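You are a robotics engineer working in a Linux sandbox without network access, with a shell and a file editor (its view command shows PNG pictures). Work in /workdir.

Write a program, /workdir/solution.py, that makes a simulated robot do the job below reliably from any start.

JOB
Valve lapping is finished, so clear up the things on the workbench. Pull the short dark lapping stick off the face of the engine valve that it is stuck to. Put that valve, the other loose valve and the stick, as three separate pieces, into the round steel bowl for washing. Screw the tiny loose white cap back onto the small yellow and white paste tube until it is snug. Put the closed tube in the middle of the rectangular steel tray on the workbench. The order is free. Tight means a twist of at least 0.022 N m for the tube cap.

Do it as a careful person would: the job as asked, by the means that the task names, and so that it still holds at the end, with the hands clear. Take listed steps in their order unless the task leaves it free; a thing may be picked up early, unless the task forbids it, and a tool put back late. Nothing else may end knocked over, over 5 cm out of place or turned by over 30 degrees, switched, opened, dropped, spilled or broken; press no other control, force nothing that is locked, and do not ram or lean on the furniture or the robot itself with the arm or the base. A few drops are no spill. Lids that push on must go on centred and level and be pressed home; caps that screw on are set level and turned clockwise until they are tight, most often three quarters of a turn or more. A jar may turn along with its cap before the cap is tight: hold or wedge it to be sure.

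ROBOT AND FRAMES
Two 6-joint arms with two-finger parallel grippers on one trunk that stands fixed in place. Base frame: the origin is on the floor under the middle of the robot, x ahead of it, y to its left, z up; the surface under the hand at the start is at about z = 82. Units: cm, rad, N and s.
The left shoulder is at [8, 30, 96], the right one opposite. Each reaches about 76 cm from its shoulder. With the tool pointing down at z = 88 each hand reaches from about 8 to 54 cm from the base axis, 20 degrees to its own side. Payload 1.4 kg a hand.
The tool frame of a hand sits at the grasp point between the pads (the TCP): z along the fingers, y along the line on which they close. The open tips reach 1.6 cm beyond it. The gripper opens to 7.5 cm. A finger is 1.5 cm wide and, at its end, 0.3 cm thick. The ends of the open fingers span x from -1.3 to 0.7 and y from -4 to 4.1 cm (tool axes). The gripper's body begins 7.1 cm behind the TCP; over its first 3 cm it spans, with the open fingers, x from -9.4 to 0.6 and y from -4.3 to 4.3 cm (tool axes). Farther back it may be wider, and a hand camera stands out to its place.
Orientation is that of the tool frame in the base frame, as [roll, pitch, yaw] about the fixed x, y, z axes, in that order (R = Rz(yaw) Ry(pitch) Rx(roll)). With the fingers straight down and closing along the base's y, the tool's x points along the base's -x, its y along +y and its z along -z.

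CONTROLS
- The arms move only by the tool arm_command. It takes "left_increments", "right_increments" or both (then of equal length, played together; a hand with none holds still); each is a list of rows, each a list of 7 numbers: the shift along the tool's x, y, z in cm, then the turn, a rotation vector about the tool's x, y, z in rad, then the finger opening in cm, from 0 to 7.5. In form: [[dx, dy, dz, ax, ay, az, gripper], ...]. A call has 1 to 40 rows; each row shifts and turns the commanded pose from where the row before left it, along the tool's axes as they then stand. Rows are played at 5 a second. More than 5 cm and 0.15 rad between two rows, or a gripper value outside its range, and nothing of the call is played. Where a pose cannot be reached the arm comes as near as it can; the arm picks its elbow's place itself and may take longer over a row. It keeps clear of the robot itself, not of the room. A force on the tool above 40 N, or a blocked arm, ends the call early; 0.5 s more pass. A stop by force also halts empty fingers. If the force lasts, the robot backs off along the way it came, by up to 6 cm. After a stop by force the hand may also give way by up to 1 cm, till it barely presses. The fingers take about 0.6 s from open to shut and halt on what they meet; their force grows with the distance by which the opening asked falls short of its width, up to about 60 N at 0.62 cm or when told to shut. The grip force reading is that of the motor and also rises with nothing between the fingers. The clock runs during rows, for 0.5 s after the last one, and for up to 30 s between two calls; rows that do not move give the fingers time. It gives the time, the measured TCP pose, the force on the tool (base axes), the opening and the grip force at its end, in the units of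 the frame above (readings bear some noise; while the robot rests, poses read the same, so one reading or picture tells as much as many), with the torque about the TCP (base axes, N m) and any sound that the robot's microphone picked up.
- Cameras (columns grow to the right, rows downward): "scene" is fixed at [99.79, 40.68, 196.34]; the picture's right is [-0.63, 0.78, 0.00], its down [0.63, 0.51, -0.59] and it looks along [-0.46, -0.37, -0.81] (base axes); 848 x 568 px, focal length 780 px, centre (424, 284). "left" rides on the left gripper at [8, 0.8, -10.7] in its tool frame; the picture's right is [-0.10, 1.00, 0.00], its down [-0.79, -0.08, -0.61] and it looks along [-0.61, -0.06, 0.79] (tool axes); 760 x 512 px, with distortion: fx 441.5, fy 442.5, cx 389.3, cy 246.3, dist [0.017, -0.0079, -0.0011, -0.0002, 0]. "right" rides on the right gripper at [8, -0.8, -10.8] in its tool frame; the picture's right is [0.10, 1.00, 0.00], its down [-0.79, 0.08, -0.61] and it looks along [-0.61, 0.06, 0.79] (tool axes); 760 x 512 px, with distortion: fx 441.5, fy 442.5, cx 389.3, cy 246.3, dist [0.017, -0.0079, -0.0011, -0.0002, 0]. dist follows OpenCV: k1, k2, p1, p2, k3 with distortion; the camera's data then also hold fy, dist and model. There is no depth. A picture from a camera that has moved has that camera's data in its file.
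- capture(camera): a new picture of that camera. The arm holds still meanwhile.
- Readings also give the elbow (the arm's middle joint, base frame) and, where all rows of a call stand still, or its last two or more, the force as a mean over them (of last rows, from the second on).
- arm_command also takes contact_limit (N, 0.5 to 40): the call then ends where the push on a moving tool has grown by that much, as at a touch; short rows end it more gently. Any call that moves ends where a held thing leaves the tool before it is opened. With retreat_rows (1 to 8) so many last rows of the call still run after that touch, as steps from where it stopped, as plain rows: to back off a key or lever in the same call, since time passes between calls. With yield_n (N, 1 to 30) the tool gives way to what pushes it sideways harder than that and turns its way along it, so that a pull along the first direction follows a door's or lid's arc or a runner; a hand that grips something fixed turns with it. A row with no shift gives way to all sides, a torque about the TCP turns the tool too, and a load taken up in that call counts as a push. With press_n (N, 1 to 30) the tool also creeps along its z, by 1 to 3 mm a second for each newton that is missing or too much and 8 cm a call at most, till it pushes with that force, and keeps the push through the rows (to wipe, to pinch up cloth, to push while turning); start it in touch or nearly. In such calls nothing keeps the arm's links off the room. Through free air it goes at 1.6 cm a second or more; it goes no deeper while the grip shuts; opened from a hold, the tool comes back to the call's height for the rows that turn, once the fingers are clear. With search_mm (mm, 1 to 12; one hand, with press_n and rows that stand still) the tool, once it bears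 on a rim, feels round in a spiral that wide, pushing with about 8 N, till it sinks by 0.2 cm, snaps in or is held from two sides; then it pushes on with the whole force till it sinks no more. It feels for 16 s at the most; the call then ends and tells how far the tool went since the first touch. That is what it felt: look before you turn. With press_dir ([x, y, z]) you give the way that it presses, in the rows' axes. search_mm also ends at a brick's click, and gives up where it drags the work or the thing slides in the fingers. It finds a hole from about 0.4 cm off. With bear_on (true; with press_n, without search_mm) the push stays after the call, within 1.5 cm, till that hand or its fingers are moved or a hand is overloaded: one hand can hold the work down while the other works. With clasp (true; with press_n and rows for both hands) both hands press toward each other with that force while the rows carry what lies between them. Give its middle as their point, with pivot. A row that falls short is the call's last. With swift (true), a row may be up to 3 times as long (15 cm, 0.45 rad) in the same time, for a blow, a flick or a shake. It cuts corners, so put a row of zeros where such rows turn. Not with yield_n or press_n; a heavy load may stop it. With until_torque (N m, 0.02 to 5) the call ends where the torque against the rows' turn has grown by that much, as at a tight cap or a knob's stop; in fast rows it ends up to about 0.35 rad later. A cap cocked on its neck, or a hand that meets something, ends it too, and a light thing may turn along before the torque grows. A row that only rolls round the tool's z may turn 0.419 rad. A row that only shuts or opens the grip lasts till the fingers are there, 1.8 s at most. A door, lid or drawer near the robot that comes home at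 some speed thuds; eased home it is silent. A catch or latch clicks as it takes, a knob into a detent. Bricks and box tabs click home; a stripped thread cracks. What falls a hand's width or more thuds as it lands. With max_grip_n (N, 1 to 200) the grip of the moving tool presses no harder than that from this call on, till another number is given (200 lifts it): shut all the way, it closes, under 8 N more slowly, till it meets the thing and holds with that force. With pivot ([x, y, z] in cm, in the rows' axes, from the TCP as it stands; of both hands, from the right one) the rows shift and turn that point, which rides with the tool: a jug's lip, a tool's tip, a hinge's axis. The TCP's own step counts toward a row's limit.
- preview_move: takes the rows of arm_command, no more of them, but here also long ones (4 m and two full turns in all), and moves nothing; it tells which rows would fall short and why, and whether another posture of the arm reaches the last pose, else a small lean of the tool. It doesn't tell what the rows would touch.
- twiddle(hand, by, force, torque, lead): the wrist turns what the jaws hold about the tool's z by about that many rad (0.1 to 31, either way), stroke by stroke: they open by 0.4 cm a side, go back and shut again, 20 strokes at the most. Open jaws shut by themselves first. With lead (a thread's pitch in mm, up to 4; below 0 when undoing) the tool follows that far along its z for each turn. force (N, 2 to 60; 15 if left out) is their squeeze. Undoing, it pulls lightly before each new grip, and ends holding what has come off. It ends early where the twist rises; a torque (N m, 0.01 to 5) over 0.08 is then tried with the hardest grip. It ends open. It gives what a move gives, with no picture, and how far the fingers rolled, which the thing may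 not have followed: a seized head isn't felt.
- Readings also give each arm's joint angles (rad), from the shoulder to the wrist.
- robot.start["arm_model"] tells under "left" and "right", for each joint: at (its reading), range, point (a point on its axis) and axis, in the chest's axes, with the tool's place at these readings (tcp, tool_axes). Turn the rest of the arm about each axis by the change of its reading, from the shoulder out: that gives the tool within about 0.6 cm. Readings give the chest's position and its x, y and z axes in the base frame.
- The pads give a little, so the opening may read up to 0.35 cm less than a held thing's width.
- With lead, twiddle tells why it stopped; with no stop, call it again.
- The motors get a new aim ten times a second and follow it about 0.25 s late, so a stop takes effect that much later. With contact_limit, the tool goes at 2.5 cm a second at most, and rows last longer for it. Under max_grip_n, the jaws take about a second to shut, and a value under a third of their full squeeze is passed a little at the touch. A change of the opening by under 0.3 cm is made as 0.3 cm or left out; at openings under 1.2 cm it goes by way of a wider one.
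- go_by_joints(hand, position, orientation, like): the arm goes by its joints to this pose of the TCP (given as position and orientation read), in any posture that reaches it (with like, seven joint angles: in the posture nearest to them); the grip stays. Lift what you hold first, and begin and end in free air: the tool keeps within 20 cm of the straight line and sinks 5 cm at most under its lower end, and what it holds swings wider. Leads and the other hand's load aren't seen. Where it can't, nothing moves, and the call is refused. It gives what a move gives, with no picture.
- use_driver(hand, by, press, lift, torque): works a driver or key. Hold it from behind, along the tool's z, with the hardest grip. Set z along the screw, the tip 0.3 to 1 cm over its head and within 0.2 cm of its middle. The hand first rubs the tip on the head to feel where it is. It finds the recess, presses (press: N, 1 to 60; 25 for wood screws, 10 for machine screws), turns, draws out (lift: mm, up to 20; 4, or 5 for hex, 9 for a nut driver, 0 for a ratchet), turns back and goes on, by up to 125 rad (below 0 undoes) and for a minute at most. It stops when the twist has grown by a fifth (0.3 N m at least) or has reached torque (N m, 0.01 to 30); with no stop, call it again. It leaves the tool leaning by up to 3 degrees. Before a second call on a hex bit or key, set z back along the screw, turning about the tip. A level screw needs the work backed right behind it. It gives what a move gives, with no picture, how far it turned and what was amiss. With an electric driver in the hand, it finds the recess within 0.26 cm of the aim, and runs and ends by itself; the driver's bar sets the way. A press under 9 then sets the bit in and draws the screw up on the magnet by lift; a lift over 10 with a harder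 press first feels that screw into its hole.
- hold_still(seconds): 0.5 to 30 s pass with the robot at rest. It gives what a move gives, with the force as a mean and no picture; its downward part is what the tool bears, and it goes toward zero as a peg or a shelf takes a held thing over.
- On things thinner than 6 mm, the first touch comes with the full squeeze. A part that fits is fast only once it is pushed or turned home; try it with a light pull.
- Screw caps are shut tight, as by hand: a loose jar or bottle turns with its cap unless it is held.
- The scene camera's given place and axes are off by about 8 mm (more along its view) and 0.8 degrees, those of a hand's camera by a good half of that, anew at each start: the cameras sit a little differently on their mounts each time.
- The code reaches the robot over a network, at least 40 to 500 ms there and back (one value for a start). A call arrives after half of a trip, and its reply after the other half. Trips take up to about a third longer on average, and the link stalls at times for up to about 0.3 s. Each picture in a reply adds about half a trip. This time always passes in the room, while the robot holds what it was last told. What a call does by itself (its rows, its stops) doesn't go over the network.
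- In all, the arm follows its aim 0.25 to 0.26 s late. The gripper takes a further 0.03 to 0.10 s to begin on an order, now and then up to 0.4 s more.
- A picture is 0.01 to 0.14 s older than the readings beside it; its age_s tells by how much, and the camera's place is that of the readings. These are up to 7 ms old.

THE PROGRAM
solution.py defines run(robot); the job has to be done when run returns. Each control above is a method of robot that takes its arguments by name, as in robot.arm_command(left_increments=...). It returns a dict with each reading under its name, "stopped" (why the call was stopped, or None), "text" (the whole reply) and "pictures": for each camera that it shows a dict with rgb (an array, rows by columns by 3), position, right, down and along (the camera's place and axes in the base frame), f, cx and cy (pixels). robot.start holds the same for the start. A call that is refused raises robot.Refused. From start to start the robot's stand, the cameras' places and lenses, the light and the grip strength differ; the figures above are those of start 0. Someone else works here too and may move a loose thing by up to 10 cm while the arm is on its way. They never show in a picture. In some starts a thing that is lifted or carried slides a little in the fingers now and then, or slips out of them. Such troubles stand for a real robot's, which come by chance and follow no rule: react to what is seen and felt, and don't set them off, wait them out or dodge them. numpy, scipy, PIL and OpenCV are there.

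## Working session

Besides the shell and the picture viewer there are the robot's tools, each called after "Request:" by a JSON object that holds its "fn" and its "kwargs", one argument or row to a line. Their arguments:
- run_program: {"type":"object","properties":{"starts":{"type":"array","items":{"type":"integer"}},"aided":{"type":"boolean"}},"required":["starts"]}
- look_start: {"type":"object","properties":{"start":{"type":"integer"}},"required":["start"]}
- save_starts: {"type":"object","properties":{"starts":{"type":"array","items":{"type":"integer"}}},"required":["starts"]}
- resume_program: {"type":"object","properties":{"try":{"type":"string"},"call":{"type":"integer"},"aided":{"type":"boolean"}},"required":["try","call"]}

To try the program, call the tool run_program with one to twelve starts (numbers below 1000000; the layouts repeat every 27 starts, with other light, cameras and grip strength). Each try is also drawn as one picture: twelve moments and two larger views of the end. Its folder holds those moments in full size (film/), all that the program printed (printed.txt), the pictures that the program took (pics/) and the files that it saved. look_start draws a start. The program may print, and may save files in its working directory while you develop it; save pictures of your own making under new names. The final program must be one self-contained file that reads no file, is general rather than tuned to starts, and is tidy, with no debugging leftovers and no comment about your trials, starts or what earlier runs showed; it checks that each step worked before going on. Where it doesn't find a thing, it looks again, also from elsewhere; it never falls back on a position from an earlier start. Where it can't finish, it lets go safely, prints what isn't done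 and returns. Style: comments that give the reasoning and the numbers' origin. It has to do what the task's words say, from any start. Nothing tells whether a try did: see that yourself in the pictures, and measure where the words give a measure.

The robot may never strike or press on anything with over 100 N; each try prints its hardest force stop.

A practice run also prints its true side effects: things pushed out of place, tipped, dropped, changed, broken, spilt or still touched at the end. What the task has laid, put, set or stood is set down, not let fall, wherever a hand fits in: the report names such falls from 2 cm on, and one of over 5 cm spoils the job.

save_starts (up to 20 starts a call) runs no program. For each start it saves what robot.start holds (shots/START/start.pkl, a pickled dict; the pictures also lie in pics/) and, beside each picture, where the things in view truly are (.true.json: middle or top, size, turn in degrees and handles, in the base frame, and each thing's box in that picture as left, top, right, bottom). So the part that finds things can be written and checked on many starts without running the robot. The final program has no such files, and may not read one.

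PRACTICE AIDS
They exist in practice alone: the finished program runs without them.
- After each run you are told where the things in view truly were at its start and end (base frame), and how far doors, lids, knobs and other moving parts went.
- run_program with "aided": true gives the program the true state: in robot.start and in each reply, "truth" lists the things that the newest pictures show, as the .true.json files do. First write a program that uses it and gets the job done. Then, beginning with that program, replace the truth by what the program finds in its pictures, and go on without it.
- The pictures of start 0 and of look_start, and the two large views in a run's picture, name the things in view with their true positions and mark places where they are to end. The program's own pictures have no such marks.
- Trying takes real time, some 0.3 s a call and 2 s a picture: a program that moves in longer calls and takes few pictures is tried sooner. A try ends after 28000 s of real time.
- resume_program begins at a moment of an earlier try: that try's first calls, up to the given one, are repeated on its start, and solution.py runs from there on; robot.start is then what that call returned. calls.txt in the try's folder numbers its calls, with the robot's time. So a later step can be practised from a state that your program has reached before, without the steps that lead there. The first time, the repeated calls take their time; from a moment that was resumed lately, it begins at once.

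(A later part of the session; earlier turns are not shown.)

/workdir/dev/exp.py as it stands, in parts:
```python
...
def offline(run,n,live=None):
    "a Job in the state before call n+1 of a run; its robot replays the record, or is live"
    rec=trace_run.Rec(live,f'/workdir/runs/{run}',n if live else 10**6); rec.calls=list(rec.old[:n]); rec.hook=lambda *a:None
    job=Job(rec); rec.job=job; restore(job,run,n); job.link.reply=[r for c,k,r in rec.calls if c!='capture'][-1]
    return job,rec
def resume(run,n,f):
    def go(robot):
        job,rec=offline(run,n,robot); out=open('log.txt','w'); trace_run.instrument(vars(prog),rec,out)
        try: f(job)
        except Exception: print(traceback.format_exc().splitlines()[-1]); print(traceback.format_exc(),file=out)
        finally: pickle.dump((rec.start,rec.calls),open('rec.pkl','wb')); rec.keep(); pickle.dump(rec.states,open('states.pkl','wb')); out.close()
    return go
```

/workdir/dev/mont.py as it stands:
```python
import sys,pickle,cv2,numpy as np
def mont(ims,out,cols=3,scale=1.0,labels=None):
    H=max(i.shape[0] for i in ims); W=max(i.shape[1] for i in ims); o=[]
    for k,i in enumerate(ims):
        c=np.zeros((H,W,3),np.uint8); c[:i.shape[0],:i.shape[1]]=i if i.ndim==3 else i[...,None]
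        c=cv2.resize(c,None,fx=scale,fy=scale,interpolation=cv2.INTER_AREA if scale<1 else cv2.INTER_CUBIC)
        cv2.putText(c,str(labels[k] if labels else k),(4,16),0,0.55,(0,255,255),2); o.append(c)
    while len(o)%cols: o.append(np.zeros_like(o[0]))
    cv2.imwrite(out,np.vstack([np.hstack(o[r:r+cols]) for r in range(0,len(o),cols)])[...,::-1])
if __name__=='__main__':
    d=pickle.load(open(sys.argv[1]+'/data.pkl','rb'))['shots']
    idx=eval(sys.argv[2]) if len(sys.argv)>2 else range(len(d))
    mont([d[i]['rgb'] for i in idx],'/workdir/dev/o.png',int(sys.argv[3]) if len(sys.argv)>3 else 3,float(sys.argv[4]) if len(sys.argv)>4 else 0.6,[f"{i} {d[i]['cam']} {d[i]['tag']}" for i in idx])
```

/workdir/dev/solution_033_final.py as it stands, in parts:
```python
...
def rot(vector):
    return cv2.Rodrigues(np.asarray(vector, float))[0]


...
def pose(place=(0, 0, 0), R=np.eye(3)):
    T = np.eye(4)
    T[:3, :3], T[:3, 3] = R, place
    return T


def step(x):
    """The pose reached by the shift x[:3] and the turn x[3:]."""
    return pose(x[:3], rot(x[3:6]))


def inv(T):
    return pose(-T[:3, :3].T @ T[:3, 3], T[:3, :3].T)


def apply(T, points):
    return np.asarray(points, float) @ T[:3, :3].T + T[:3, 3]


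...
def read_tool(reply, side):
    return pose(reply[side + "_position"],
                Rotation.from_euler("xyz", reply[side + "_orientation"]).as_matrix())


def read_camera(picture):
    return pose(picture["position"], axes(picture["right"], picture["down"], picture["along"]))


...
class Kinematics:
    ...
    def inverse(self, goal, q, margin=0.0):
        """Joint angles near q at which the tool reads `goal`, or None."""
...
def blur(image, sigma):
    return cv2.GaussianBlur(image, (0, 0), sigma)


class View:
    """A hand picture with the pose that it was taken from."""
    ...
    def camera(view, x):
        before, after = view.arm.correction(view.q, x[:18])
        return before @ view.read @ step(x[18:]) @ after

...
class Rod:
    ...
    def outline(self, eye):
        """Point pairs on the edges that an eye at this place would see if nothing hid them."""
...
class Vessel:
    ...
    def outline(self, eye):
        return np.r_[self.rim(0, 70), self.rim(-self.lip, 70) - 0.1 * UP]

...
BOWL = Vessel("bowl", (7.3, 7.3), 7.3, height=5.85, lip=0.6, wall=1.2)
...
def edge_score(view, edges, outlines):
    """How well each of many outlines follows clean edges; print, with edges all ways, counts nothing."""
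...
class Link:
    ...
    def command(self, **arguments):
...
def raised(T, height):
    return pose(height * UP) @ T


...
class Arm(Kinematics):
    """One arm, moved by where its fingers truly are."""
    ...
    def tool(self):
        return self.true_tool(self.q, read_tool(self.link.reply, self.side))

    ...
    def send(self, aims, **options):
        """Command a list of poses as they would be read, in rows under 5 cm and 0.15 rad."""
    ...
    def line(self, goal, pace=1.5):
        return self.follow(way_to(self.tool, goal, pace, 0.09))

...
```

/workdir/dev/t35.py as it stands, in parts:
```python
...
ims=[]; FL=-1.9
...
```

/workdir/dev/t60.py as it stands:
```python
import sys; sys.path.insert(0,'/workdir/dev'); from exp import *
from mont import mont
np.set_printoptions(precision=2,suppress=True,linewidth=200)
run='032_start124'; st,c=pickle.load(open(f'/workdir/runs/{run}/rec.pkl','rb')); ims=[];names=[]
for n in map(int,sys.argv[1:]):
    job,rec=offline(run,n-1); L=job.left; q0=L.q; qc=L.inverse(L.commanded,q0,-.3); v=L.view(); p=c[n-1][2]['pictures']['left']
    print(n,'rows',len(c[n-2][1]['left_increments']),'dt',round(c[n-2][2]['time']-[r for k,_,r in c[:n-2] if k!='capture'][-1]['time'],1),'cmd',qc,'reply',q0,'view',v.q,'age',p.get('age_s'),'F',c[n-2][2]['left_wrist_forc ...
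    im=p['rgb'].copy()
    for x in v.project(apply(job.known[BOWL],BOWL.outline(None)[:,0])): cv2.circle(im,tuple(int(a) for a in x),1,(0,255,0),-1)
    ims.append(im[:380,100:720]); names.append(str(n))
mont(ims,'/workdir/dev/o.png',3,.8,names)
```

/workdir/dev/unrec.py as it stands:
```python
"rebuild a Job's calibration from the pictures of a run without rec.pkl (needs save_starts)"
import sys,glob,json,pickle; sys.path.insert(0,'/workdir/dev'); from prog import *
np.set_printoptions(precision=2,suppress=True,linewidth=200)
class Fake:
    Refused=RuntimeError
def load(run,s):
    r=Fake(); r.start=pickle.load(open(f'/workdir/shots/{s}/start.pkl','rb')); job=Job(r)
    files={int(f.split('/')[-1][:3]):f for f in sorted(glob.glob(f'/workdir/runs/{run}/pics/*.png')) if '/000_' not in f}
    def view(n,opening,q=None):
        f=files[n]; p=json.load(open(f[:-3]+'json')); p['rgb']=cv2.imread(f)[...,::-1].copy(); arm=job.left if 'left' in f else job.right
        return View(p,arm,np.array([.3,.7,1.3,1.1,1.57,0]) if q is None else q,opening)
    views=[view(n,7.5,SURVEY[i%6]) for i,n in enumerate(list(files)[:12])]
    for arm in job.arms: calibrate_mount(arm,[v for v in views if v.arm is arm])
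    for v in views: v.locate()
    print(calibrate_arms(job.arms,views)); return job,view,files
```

View /workdir/dev/o.png

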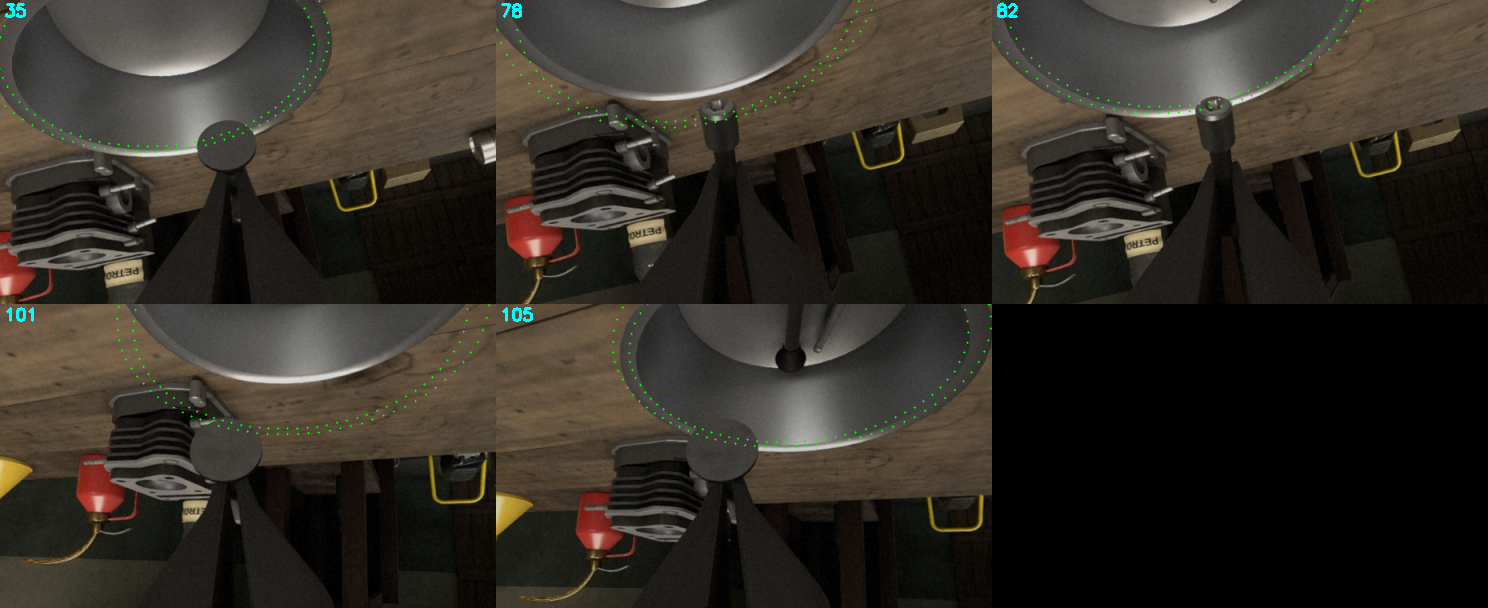

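```bash
cd /workdir
cat > dev/t61.py <<'EOF'
import sys; sys.path.insert(0,'/workdir/dev'); from exp import *
np.set_printoptions(precision=3,suppress=True,linewidth=200)
def f(job):
    L=job.left; rec=job.link.robot; old=rec.old
    def snap(tag):
        r=rec.capture(camera='left'); p=r['pictures']['left']; g=cv2.cvtColor(p['rgb'],cv2.COLOR_RGB2GRAY).astype(np.float32)[40:260,60:700]
        v=View(p,L,L.q,L.width); ref.append(g); print(tag,'tool',v.tool[:3,3],'q',v.q,'shift',np.array(cv2.phaseCorrelate(ref[0],g)[0]).round(1))
    ref=[]; start=L.q; aim=L.commanded
    for row in old[100-1][1]['left_increments']: aim=aim@step(np.array(row[:6])); print('row q',L.inverse(aim,start,-.3))
    r=job.link.command(**old[100-1][1]); L.commanded=aim; print(r['text'][:300])
    for k in range(4): snap('t%d'%k)
    rec.hold_still(seconds=3); snap('3s')
    L.send([L.commanded]*2); snap('zero rows')
    T=L.tool; L.line(raised(T,-1)); snap('down 1'); L.line(T); snap('back'); L.line(pose([-3,0,0])@T); snap('in 3'); L.line(T); snap('back')
EOF
cat > solution.py <<'EOF'
import sys; sys.path.insert(0,'/workdir/dev'); import exp,t61
run=exp.resume('032_start124',99,t61.f)
EOF
sed -n 97,102p runs/032_start124/calls.txt
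```

```text
97 246.6 s capture
98 248.6 s arm_command
99 250.1 s arm_command
100 255.8 s arm_command
101 255.9 s capture
102 259.5 s arm_command
```

Request:
{"fn": "resume_program", "kwargs": {
  "try": "032_start124",
  "call": 99,
  "aided": true
}}

```text
start 124: the program ran to its end; ended at 264 s after 17 calls; force stops 0; side effects: crate intake valve is still touched; picture: runs/035_start124/film.png
truly, at the start (base frame, cm): intake valve middle [51.9, 5.4, 83.5], turned -90.0 degrees; steel wash bowl middle [63.0, 18.0, 85.0], turned -90.0 degrees; exhaust valve middle [47.9, 15.2, 82.6], turned 148.0 degrees; lapping stick middle [45.9, 8.2, 82.9], turned -90.0 degrees; valve paste tube middle [45.0, -16.1, 82.9], turned 90.0 degrees; small steel tray middle [61.0, -22.0, 84.0], turned -90.0 degrees; wire brush middle [42.4, -48.6, 82.8], turned -90.0 degrees; tube cap middle [45.0, 0.0, 82.4], turned -90.0 degrees; paint brush middle [65.0, -48.0, 82.7], turned -70.0 degrees; cotton rag middle [67.8, 57.6, 82.1], its own corners [[57.0, 68.3, 82.2], [57.1, 46.7, 82.2], [78.9, 46.8, 82.1], [78.5, 68.8, 82.2]], 98% lying open
truly, at the end (base frame, cm): intake valve middle [63.6, 15.6, 94.8], turned -104.0 degrees; steel wash bowl middle [63.0, 18.0, 85.0], turned -90.0 degrees; exhaust valve middle [64.4, 20.0, 83.0], turned 57.0 degrees; lapping stick middle [63.8, 18.0, 83.2], turned -96.0 degrees; valve paste tube middle [45.0, -16.1, 82.9], turned 90.0 degrees; small steel tray middle [61.0, -22.0, 84.0], turned -90.0 degrees; tube cap middle [45.0, 0.0, 82.4], turned -90.0 degrees; cylinder head middle [83.4, -0.5, 86.5], turned 180.0 degrees; wire brush middle [42.4, -48.6, 82.8], turned -90.0 degrees; left workbench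 drawer middle [49.7, 26.7, 67.0], slid to 0.0 (shut 0.0, open 32.0); right workbench drawer middle [49.7, -31.8, 67.0], slid to 0.0 (shut 0.0, open 32.0); labelled petrol bottle middle [97.0, -2.0, 92.1], turned -90.0 degrees; paint brush middle [65.0, -48.0, 82.7], turned -70.0 degrees
truly, parts that move: left workbench drawer slides from 0 (shut) to 320 (open) mm: 0 at the start, 0 to 0 on the way, 0 at the end; right workbench drawer slides from 0 (shut) to 320 (open) mm: 0 at the start, 0 to 0 on the way, 0 at the end
row q [0.653 0.541 1.591 0.792 1.715 0.442]
row q [0.636 0.549 1.556 0.798 1.704 0.425]
row q [0.614 0.56  1.508 0.807 1.689 0.403]
row q [0.585 0.575 1.445 0.82  1.67  0.373]
row q [0.544 0.609 1.357 0.836 1.643 0.332]
row q [0.493 0.66  1.248 0.857 1.609 0.281]
row q [0.439 0.715 1.131 0.879 1.573 0.226]
row q [0.384 0.771 1.013 0.902 1.537 0.171]
row q [0.334 0.822 0.904 0.923 1.503 0.12 ]
row q [0.29  0.866 0.81  0.941 1.474 0.076]
row q [0.254 0.919 0.733 0.955 1.45  0.04 ]
row q [0.227 0.961 0.674 0.967 1.432 0.013]
row q [ 0.207  0.992  0.632  0.975  1.419 -0.007]
row q [ 0.192  1.016  0.598  0.981  1.409 -0.023]
time: 253.6
left_position: [61.72, 16.61, 92.06]
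left_orientation: [-2.997, 0.523, 2.927]
left_wrist_force: [-2.8, -0.1, -0.4]
left_ft_torque: [0.04, 0.09, 0.13]
left_width: 0.35
left_grasp_force: 60.1
left_joint angles: [0.192, 1.019, 0.0, 0.588, 1.014, 1.415, -0.019]
left_elbow: [30.0, 25.3, 109.8
t0 tool [63.027 13.008 93.797] q [ 0.193  1.017  0.582  1.002  1.414 -0.02 ] shift [0.  0.5]
t1 tool [63.222 13.009 94.154] q [ 0.193  1.016  0.575  0.999  1.414 -0.02 ] shift [-0.1  3.4]
t2 tool [63.198 13.023 94.1  ] q [ 0.192  1.016  0.576  0.999  1.414 -0.02 ] shift [ 0.3 13.5]
t3 tool [63.209 13.021 94.117] q [ 0.192  1.016  0.575  1.     1.413 -0.02 ] shift [ 0.3 22.4]
3s tool [63.071 13.07  93.815] q [ 0.192  1.017  0.582  1.001  1.414 -0.02 ] shift [-0.9  1.6]
zero rows tool [63.07  13.071 93.801] q [ 0.192  1.017  0.582  1.001  1.414 -0.02 ] shift [-0.7  1.7]
down 1 tool [62.925 13.067 93.133] q [ 0.193  0.974  0.695  0.924  1.414 -0.02 ] shift [-3.3  1.2]
back tool [63.102 12.964 93.787] q [ 0.194  0.988  0.644  0.954  1.414 -0.02 ] shift [-1.2  1. ]
in 3 tool [60.198 13.204 93.975] q [ 0.205  0.789  0.999  0.799  1.426 -0.011] shift [-0.9  0.7]
back tool [62.872 13.251 93.07 ] q [ 0.19   1.022  0.595  1.002  1.412 -0.022] shift [-0.8 32.4]
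```

```bash
cd /workdir; cat > dev/t62.py <<'EOF'
import sys; sys.path.insert(0,'/workdir/dev'); from exp import *
from mont import mont
np.set_printoptions(precision=2,suppress=True,linewidth=200)
run=sys.argv[1]; st,c=pickle.load(open(f'/workdir/runs/{run}/rec.pkl','rb')); job,rec=offline('032_start124',99); L=job.left; ims=[]; names=[]
times={int(l.split()[0]):l.split()[1] for l in open(f'/workdir/runs/{run}/calls.txt') if l[0].isdigit()}
for i,(n,k,r) in enumerate(c):
    if i<99 or n!='capture': continue
    p=r['pictures']['left']; v=View(p,L,np.array([.19,1,.6,1,1.4,0]),.4); pairs=apply(job.known[BOWL],BOWL.outline(None)); e=blur(v.edges*v.layers[...,3:],2); cam=v.camera.copy(); best=[]
    for a in np.arange(-15,15,.25):
        for b in np.arange(-2,2.1,.5):
            v.camera=cam@pose(R=rot(np.radians([a,b,0]))); best.append((edge_score(v,e,pairs[None])[0],a,b))
    print(i+1,times.get(i+1,times.get(i+1-99)),'age',p.get('age_s'),np.array(max(best)))
    ims.append(p['rgb'][:300,100:720]); names.append(str(i+1))
mont(ims,'/workdir/dev/o.png',5,.48,names)
EOF
python3 dev/t62.py 035_start124; tail -18 runs/035_start124/calls.txt | tr '\n' ';'
```

```text
101 253.7 age 0.047 [  0.19 -12.75   1.  ]
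102 253.9 age 0.047 [  0.19 -11.     0.  ]
103 254.1 age 0.036 [ 0.24 -8.5   2.  ]
104 254.2 age 0.039 [ 0.27 -6.25 -1.  ]
106 258.1 age 0.019 [0.25 1.25 0.  ]
108 259.2 age 0.021 [ 0.25  1.75 -1.5 ]
110 260.5 age 0.042 [0.28 2.   0.5 ]
112 261.5 age 0.04 [ 0.26  0.75 -0.5 ]
114 262.9 age 0.041 [ 0.32 12.25  0.5 ]
116 264.1 age 0.042 [ 0.28 -8.5  -1.  ]
99 250.1 s arm_command;100 253.6 s arm_command;101 253.7 s capture;102 253.9 s capture;103 254.1 s capture;104 254.2 s capture;105 257.9 s hold_still;106 258.1 s capture;107 259.1 s arm_command;108 259.2 s capture;109 260.4 s arm_command;110 260.5 s capture;111 261.4 s arm_command;112 261.5 s capture;113 262.8 s arm_command;114 262.9 s capture;115 264.0 s arm_command;116 264.1 s capture;
```

View /workdir/dev/o.png

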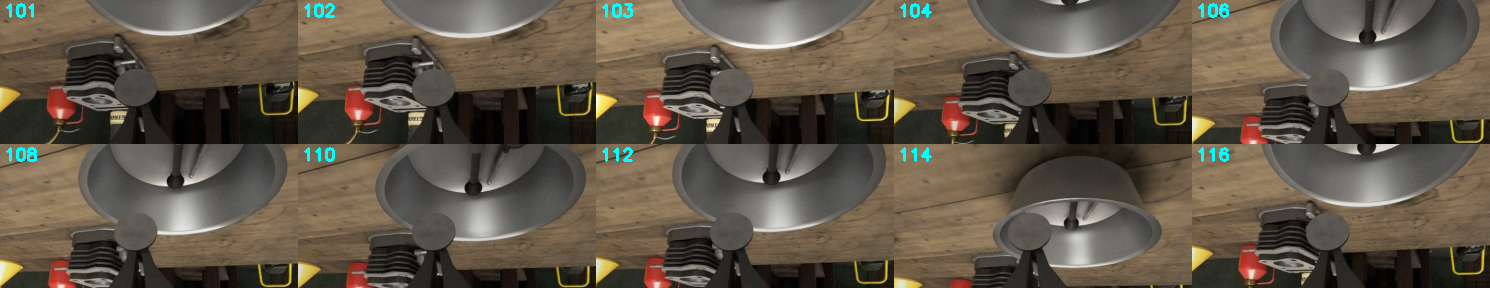

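```bash
cd /workdir; cat > dev/t63.py <<'EOF'
import sys; sys.path.insert(0,'/workdir/dev'); from exp import *
np.set_printoptions(precision=2,suppress=True,linewidth=200)
st,c=pickle.load(open(f'/workdir/runs/035_start124/rec.pkl','rb')); job,rec=offline('032_start124',99); L=job.left
for i,(n,k,r) in enumerate(c):
    if i<97: continue
    t=[t for t in r.get('truth',[]) if t['name']=='intake valve']
    T=read_tool(r,'left') if 'left_position' in r else read_camera(r['pictures']['left'])@inv(L.given_mount)
    print(i+1,n[:4],'read',T[:3,3],'true',[v for k,v in t[0].items() if 'mid' in k] if t else None,r.get('left_joint angles',''),r.get('left_elbow',''))
print(c[100][2]['truth'][0]); print({k:v for k,v in c[100][2].items() if k not in('truth','pictures')})
EOF
python3 dev/t63.py
```

```text
98 arm_ read [37.67  5.92 83.3 ] true [] [0.67, 0.553, 0.0, 1.696, 0.688, 1.733, 0.461] [18.49, 20.08, 118.5]
99 arm_ read [37.81  5.81 85.81] true [] [0.668, 0.525, 0.0, 1.635, 0.778, 1.731, 0.461] [17.9, 20.6, 118.8]
100 arm_ read [61.72 16.61 92.06] true [] [0.192, 1.019, 0.0, 0.588, 1.014, 1.415, -0.019] [30.0, 25.3, 109.8]
101 capt read [62.05 16.45 92.47] true []  
102 capt read [62.26 16.46 92.8 ] true []  
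103 capt read [62.23 16.47 92.75] true []  
104 capt read [62.25 16.47 92.77] true []  
105 hold read [62.1  16.53 92.46] true [] [0.192, 1.019, 0.0, 0.581, 1.002, 1.415, -0.019] [30.01, 25.31, 109.92]
106 capt read [62.09 16.51 92.48] true []  
107 arm_ read [62.09 16.53 92.45] true [] [0.192, 1.019, 0.0, 0.581, 1.002, 1.415, -0.019] [30.01, 25.31, 109.92]
108 capt read [62.09 16.51 92.47] true []  
109 arm_ read [61.9  16.58 91.63] true [] [0.192, 0.974, 0.0, 0.7, 0.922, 1.415, -0.019] [29.39, 25.4, 110.8]
110 capt read [61.94 16.5  91.78] true []  
111 arm_ read [62.13 16.44 92.41] true [] [0.194, 0.99, 0.0, 0.642, 0.956, 1.415, -0.019] [29.61, 25.41, 110.5]
112 capt read [62.13 16.41 92.42] true []  
113 arm_ read [59.36 16.52 92.87] true [] [0.204, 0.791, 0.0, 0.988, 0.801, 1.428, -0.01] [26.3, 25.8, 114.61]
114 capt read [59.16 16.54 92.58] true []  
115 arm_ read [61.93 16.72 92.02] true [] [0.19, 1.016, 0.0, 0.6, 0.997, 1.414, -0.021] [30.01, 25.39, 109.89]
116 capt read [61.86 16.68 91.78] true []  
{'name': 'intake valve', 'centre': [64.1, 15.4, 96.9], 'size': [2.5, 2.5, 6.8], 'yaw': -104.0, 'tilt': 105, 'foot_top_z': [94.7, 99.1]}
{'stopped': None, 'text': 'taken', 'taken': ''}
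```

```bash
cd /workdir; ls; wc -l src/*; cat solution.py | head -5
```

```text
dev
pics
runs
shots
solution.py
src
start0
  396 src/a_core.py
  428 src/b_things.py
  223 src/c_motion.py
  694 src/d_job.py
 1741 total
import sys; sys.path.insert(0,'/workdir/dev'); import exp,t61
run=exp.resume('032_start124',99,t61.f)
```

```bash
cd /workdir; cat src/c_motion.py
```

```text
from b_things import *  # BUILD: drop


# ---------------------------------------------------------------- moving the arms

class Setback(Exception):
    """A step went wrong in a way that another try may mend."""


class Link:
    """The robot and its latest readings."""

    def __init__(self, robot):
        self.robot, self.reply = robot, robot.start
        self.sounds = ""  # all that the microphone has picked up

    def command(self, **arguments):
        try:
            self.reply = self.robot.arm_command(**arguments)
        except self.robot.Refused as refusal:
            raise Setback(f"a move was refused ({refusal})") from refusal
        self.sounds += str(self.reply.get("heard", ""))
        return self.reply


def downward(yaw, tilt=0.0, lean=0.0):
    """The fingers pointing down; at yaw 0 they close along y and a tilt points them ahead."""
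    return rot(yaw * UP) @ rot([0, -tilt, 0]) @ rot([lean, 0, 0]) @ np.diag([-1.0, 1.0, -1.0])


def raised(T, height):
    return pose(height * UP) @ T


def distance(A, B):
    """How far two tool poses are apart; a turn counts by what it does 8 cm from the pads."""
    return np.hypot(np.linalg.norm((A - B)[:3, 3]), 8 * np.linalg.norm(turn_of(A @ inv(B))))


def way_to(A, B, pace, turn_pace):
    """Poses in even steps from just after A up to B."""
    turn = turn_of(B @ inv(A))
    count = int(max(distance(A, B) / pace, np.linalg.norm(turn) / turn_pace)) + 1
    return [pose(A[:3, 3] + share * (B - A)[:3, 3], rot(share * turn) @ A[:3, :3])
            for share in np.linspace(0, 1, count + 1)[1:]]


def hand_hull(opening):
    """Points on the outside of a hand: fingers as measured, body as given, camera as a ball."""
    z = np.linspace(1.6, -6.2, 9)
    front = np.c_[0.65 + 0 * z, np.interp(z, [-4.5, -1.3, 1.6], [2.2, 0.85, 0.32]), z]
    back = np.c_[-0.7 - 0.83 * (1.6 - z), 0.32 + 0 * z, z]
    finger = np.r_[front, back, (front + back) / 2, front * [1, 0, 1]]
    body = list(itertools.product(np.linspace(-9.4, 0.7, 8), np.linspace(-4.4, 4.4, 7), [-7.0]))
    rail = list(itertools.product(np.linspace(-9.4, 0.7, 8), (-5.5, 5.5), [-10.0]))
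    ball = [9, 0, -12] + 3.2 * unit(np.array([p for p in itertools.product((-1, 0, 1), repeat=3) if any(p)]))
    return np.r_[on_finger(finger, opening, 1), on_finger(finger, opening, -1), body, rail, ball]


def room(points, things):
    """The least distance from a cloud of points (last axis but one) to any of the things."""
    gaps = [shape.gap(apply(inv(T), points)).min(axis=-1) for shape, T in things.items()]
    return np.min(gaps + [np.full(points.shape[:-2], 99.0)], axis=0)


class Arm(Kinematics):
    """One arm, moved by where its fingers truly are."""

    PARKED = np.array([0, 0, 1.8, 1.25, 1.57, 0])
    # Distances kept from the joints' lower and upper stops, in plans and at the least. The
    # elbow's is large since the hand strays from its command where the arm is nearly straight.
    MARGIN, LEAST_MARGIN = np.array([[0.1, 0.1, 0.6, 0.06, 0.25, 0.08], [0, 0, 0.57, 0.03, 0.15, 0]])
    SLACK = np.array([3.5, 12, 7, 7, 7, 4.5]) * 1e-3  # by how much friction makes each joint trail, measured

    def __init__(self, link, side):
        super().__init__(link.robot.start, side)
        self.link, self.opening = link, 7.5
        self.commanded = read_tool(link.reply, side)  # rows are steps from this pose, so it is kept count of
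        self.sag = np.array([0, -4e-3, 0, 0, 0, 0])  # what the joints lack whichever way they move
        self.offset = np.zeros(3)  # what the other hand's camera has shown of this one's place
        # What it holds, that thing's pose in the tool frame, and the width read when it was taken.
        self.load, self.grip, self.load_width = None, None, 0.0

    @property
    def q(self):
        """The joint angles, made finer by the pose reading."""
        q = np.array(self.link.reply[self.side + "_joint angles"])[JOINTS]
        exact = self.inverse(read_tool(self.link.reply, self.side), q, -0.15)
        return q if exact is None else exact

    @property
    def tool(self):
        return self.true_tool(self.q, read_tool(self.link.reply, self.side))

    @property
    def width(self):
        return self.link.reply[self.side + "_width"]

    def holds(self):
        return self.load is not None and self.width > 0.5 * self.load_width

    def check_hold(self):
        if not self.holds():
            raise Setback(f"the {self.load.name} has slipped out of the {self.side} hand")

    def shift_calibration(self, shift):
        self.offset = self.offset + shift
        self.errors = self.errors + np.r_[np.zeros(6), shift, np.zeros(9)]

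    def hull(self, opening=None):
        """Points on the outside of the hand and its load, in the tool frame."""
        points = hand_hull(self.width if opening is None else opening)
        return points if self.load is None else np.r_[points, apply(self.grip, self.load.hull)]

    def reach(self, goal, near=None, margin=MARGIN):
        """The joint readings for a tool pose, if it is reached with a margin."""
        if near is None:
            way = goal[:3, 3] - self.points[0]
            near = np.array([-self.mirror * np.arctan2(way[1], way[0]), 0.6, 1.5, 1.1, 1.57, 0])
        q = self.true_inverse(goal, np.clip(near, self.low + margin, self.high - margin), -0.15)
        return q if q is not None and (np.minimum(q - self.low, self.high - q) > margin).all() else None

    def tipped(self, tool, tilt):
        """The tool turned outward about the TCP, which bends the elbow and eases the wrist."""
        across = unit(np.cross(tool[:3, 3] - self.points[0], UP))
        return pose(tool[:3, 3], rot(tilt * across) @ tool[:3, :3])

    def posture(self, goal, near=None):
        """The joint readings for a tool pose, tipped as little as the joints allow."""
        for tilt in np.arange(0, 0.6, 0.015):
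            q = self.reach(self.tipped(goal, tilt), near, self.LEAST_MARGIN)
            if q is not None:
                return q
        raise Setback(f"a pose is out of the {self.side} arm's reach")

    def before(self, grasp):
        """A reachable pose 6 cm short of a grasp, with the fingers pointing at it, or None."""
        hovers = (self.tipped(grasp, tilt) @ pose([0, 0, -6]) for tilt in (0, 0.12, 0.25, 0.4))
        return next((hover for hover in hovers if self.reach(hover) is not None), None)

    def view(self):
        picture = self.link.robot.capture(camera=self.side)["pictures"][self.side]
        return View(picture, self, self.q, self.width)

    def send(self, aims, **options):
        """Command a list of poses as they would be read, in rows under 5 cm and 0.15 rad."""
        aims = [T for A, B in zip([self.commanded] + aims, aims) for T in way_to(A, B, 4.8, 0.145)]
        for start in range(0, len(aims), 40):
            part = aims[start:start + 40]
            steps = [inv(A) @ B for A, B in zip([self.commanded] + part, part)]
            rows = [[*map(float, T[:3, 3]), *map(float, turn_of(T)), self.opening] for T in steps]
            reply = self.link.command(**{self.side + "_increments": rows}, **options)
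            short = any(key.startswith(self.side + " hand out of reach") for key in reply)
            self.commanded = read_tool(reply, self.side) if reply["stopped"] or short else part[-1]
            if reply["stopped"]:
                raise Setback(f"the {self.side} arm stopped ({reply['stopped']})")

    def play(self, path):
        """Go through a list of joint readings, commanding each joint ahead of its friction."""
        last, lead, aims = self.q, np.zeros(6), []
        for q in path:
            lead = np.clip(lead + 2 * (q - last), -self.SLACK, self.SLACK)
            aims.append(self.forward(q + lead + self.sag))
            last = q
        self.send(aims)

    def follow(self, poses):
        """Go through a list of true tool poses. Returns the joint readings meant for the last."""
        path = [self.q]
        for goal in poses:
            path.append(self.posture(goal, path[-1]))
        self.play(path[1:])
        return path[-1]

    def line(self, goal, pace=1.5):
        return self.follow(way_to(self.tool, goal, pace, 0.09))

    def settle(self, goal, tolerance):
        """Go straight to a pose in free air, to within one tolerance or one for each of the tool's axes.

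        Each move ends about a millimetre off by chance, so it is repeated, and only a share
        of each miss is put down to sag."""
        for _ in range(8):
            miss = self.line(goal) - self.q
            self.sag = np.clip(self.sag + 0.25 * miss, -0.03, 0.03)
            if np.linalg.norm((inv(goal) @ self.tool)[:3, 3] / tolerance) < 1:
                break

    def back_off(self, length):
        self.line(self.tool @ pose([0, 0, -length]), 1.0)

    def swing(self, q, things):
        """Go by the joints, with the shoulder raised on the way as far as the things call for."""
        start, hull = self.q, self.hull()
        shares = np.linspace(0, 1, 41)[:, None]
        for hump in np.arange(0, 0.45, 0.05):
            path = start + (q - start) * shares
            path[:, 1] -= hump * np.minimum(1, 5 * np.minimum(shares, 1 - shares))[:, 0]
            points = np.array([apply(self.true_tool(p), hull) for p in path])
            free = np.minimum(room(points, things), points[..., 2].min(axis=1) - BENCH)
            ramps = np.minimum(free[0] + 8 * shares, free[-1] + 8 * (1 - shares))[:, 0]  # the ends may be close
            if (free > np.minimum(2.5, ramps) - 0.3).all():
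                break
        reads = [self.forward(p) for p in path]
        effort = np.cumsum([0] + [max(np.linalg.norm((A - B)[:3, 3]) / 3, np.linalg.norm(turn_of(A @ inv(B))) / 0.1)
                                  for A, B in zip(reads, reads[1:])]) + 1e-9 * np.arange(41)
        even = np.linspace(0, 1, int(1.3 * effort[-1]) + 3)
        eased = (even - 0.1 * np.sin(2 * np.pi * even) / 1.1) * effort[-1]
        self.play(np.array([np.interp(eased, effort, joint) for joint in path.T]).T[1:])

    def travel(self, goal, things):
        """Go to a far tool pose, over the things."""
        self.shift_calibration(-self.offset)  # that held only near the present posture
        self.swing(self.posture(goal), things)

    def fingers(self, opening, **options):
        """Open or shut; the second row that stands still gives the fingers time."""
        self.opening = float(opening)
        self.send([self.commanded] * 2, **options)

    def let_go(self, opening):
        self.fingers(opening)
        self.load = None
```

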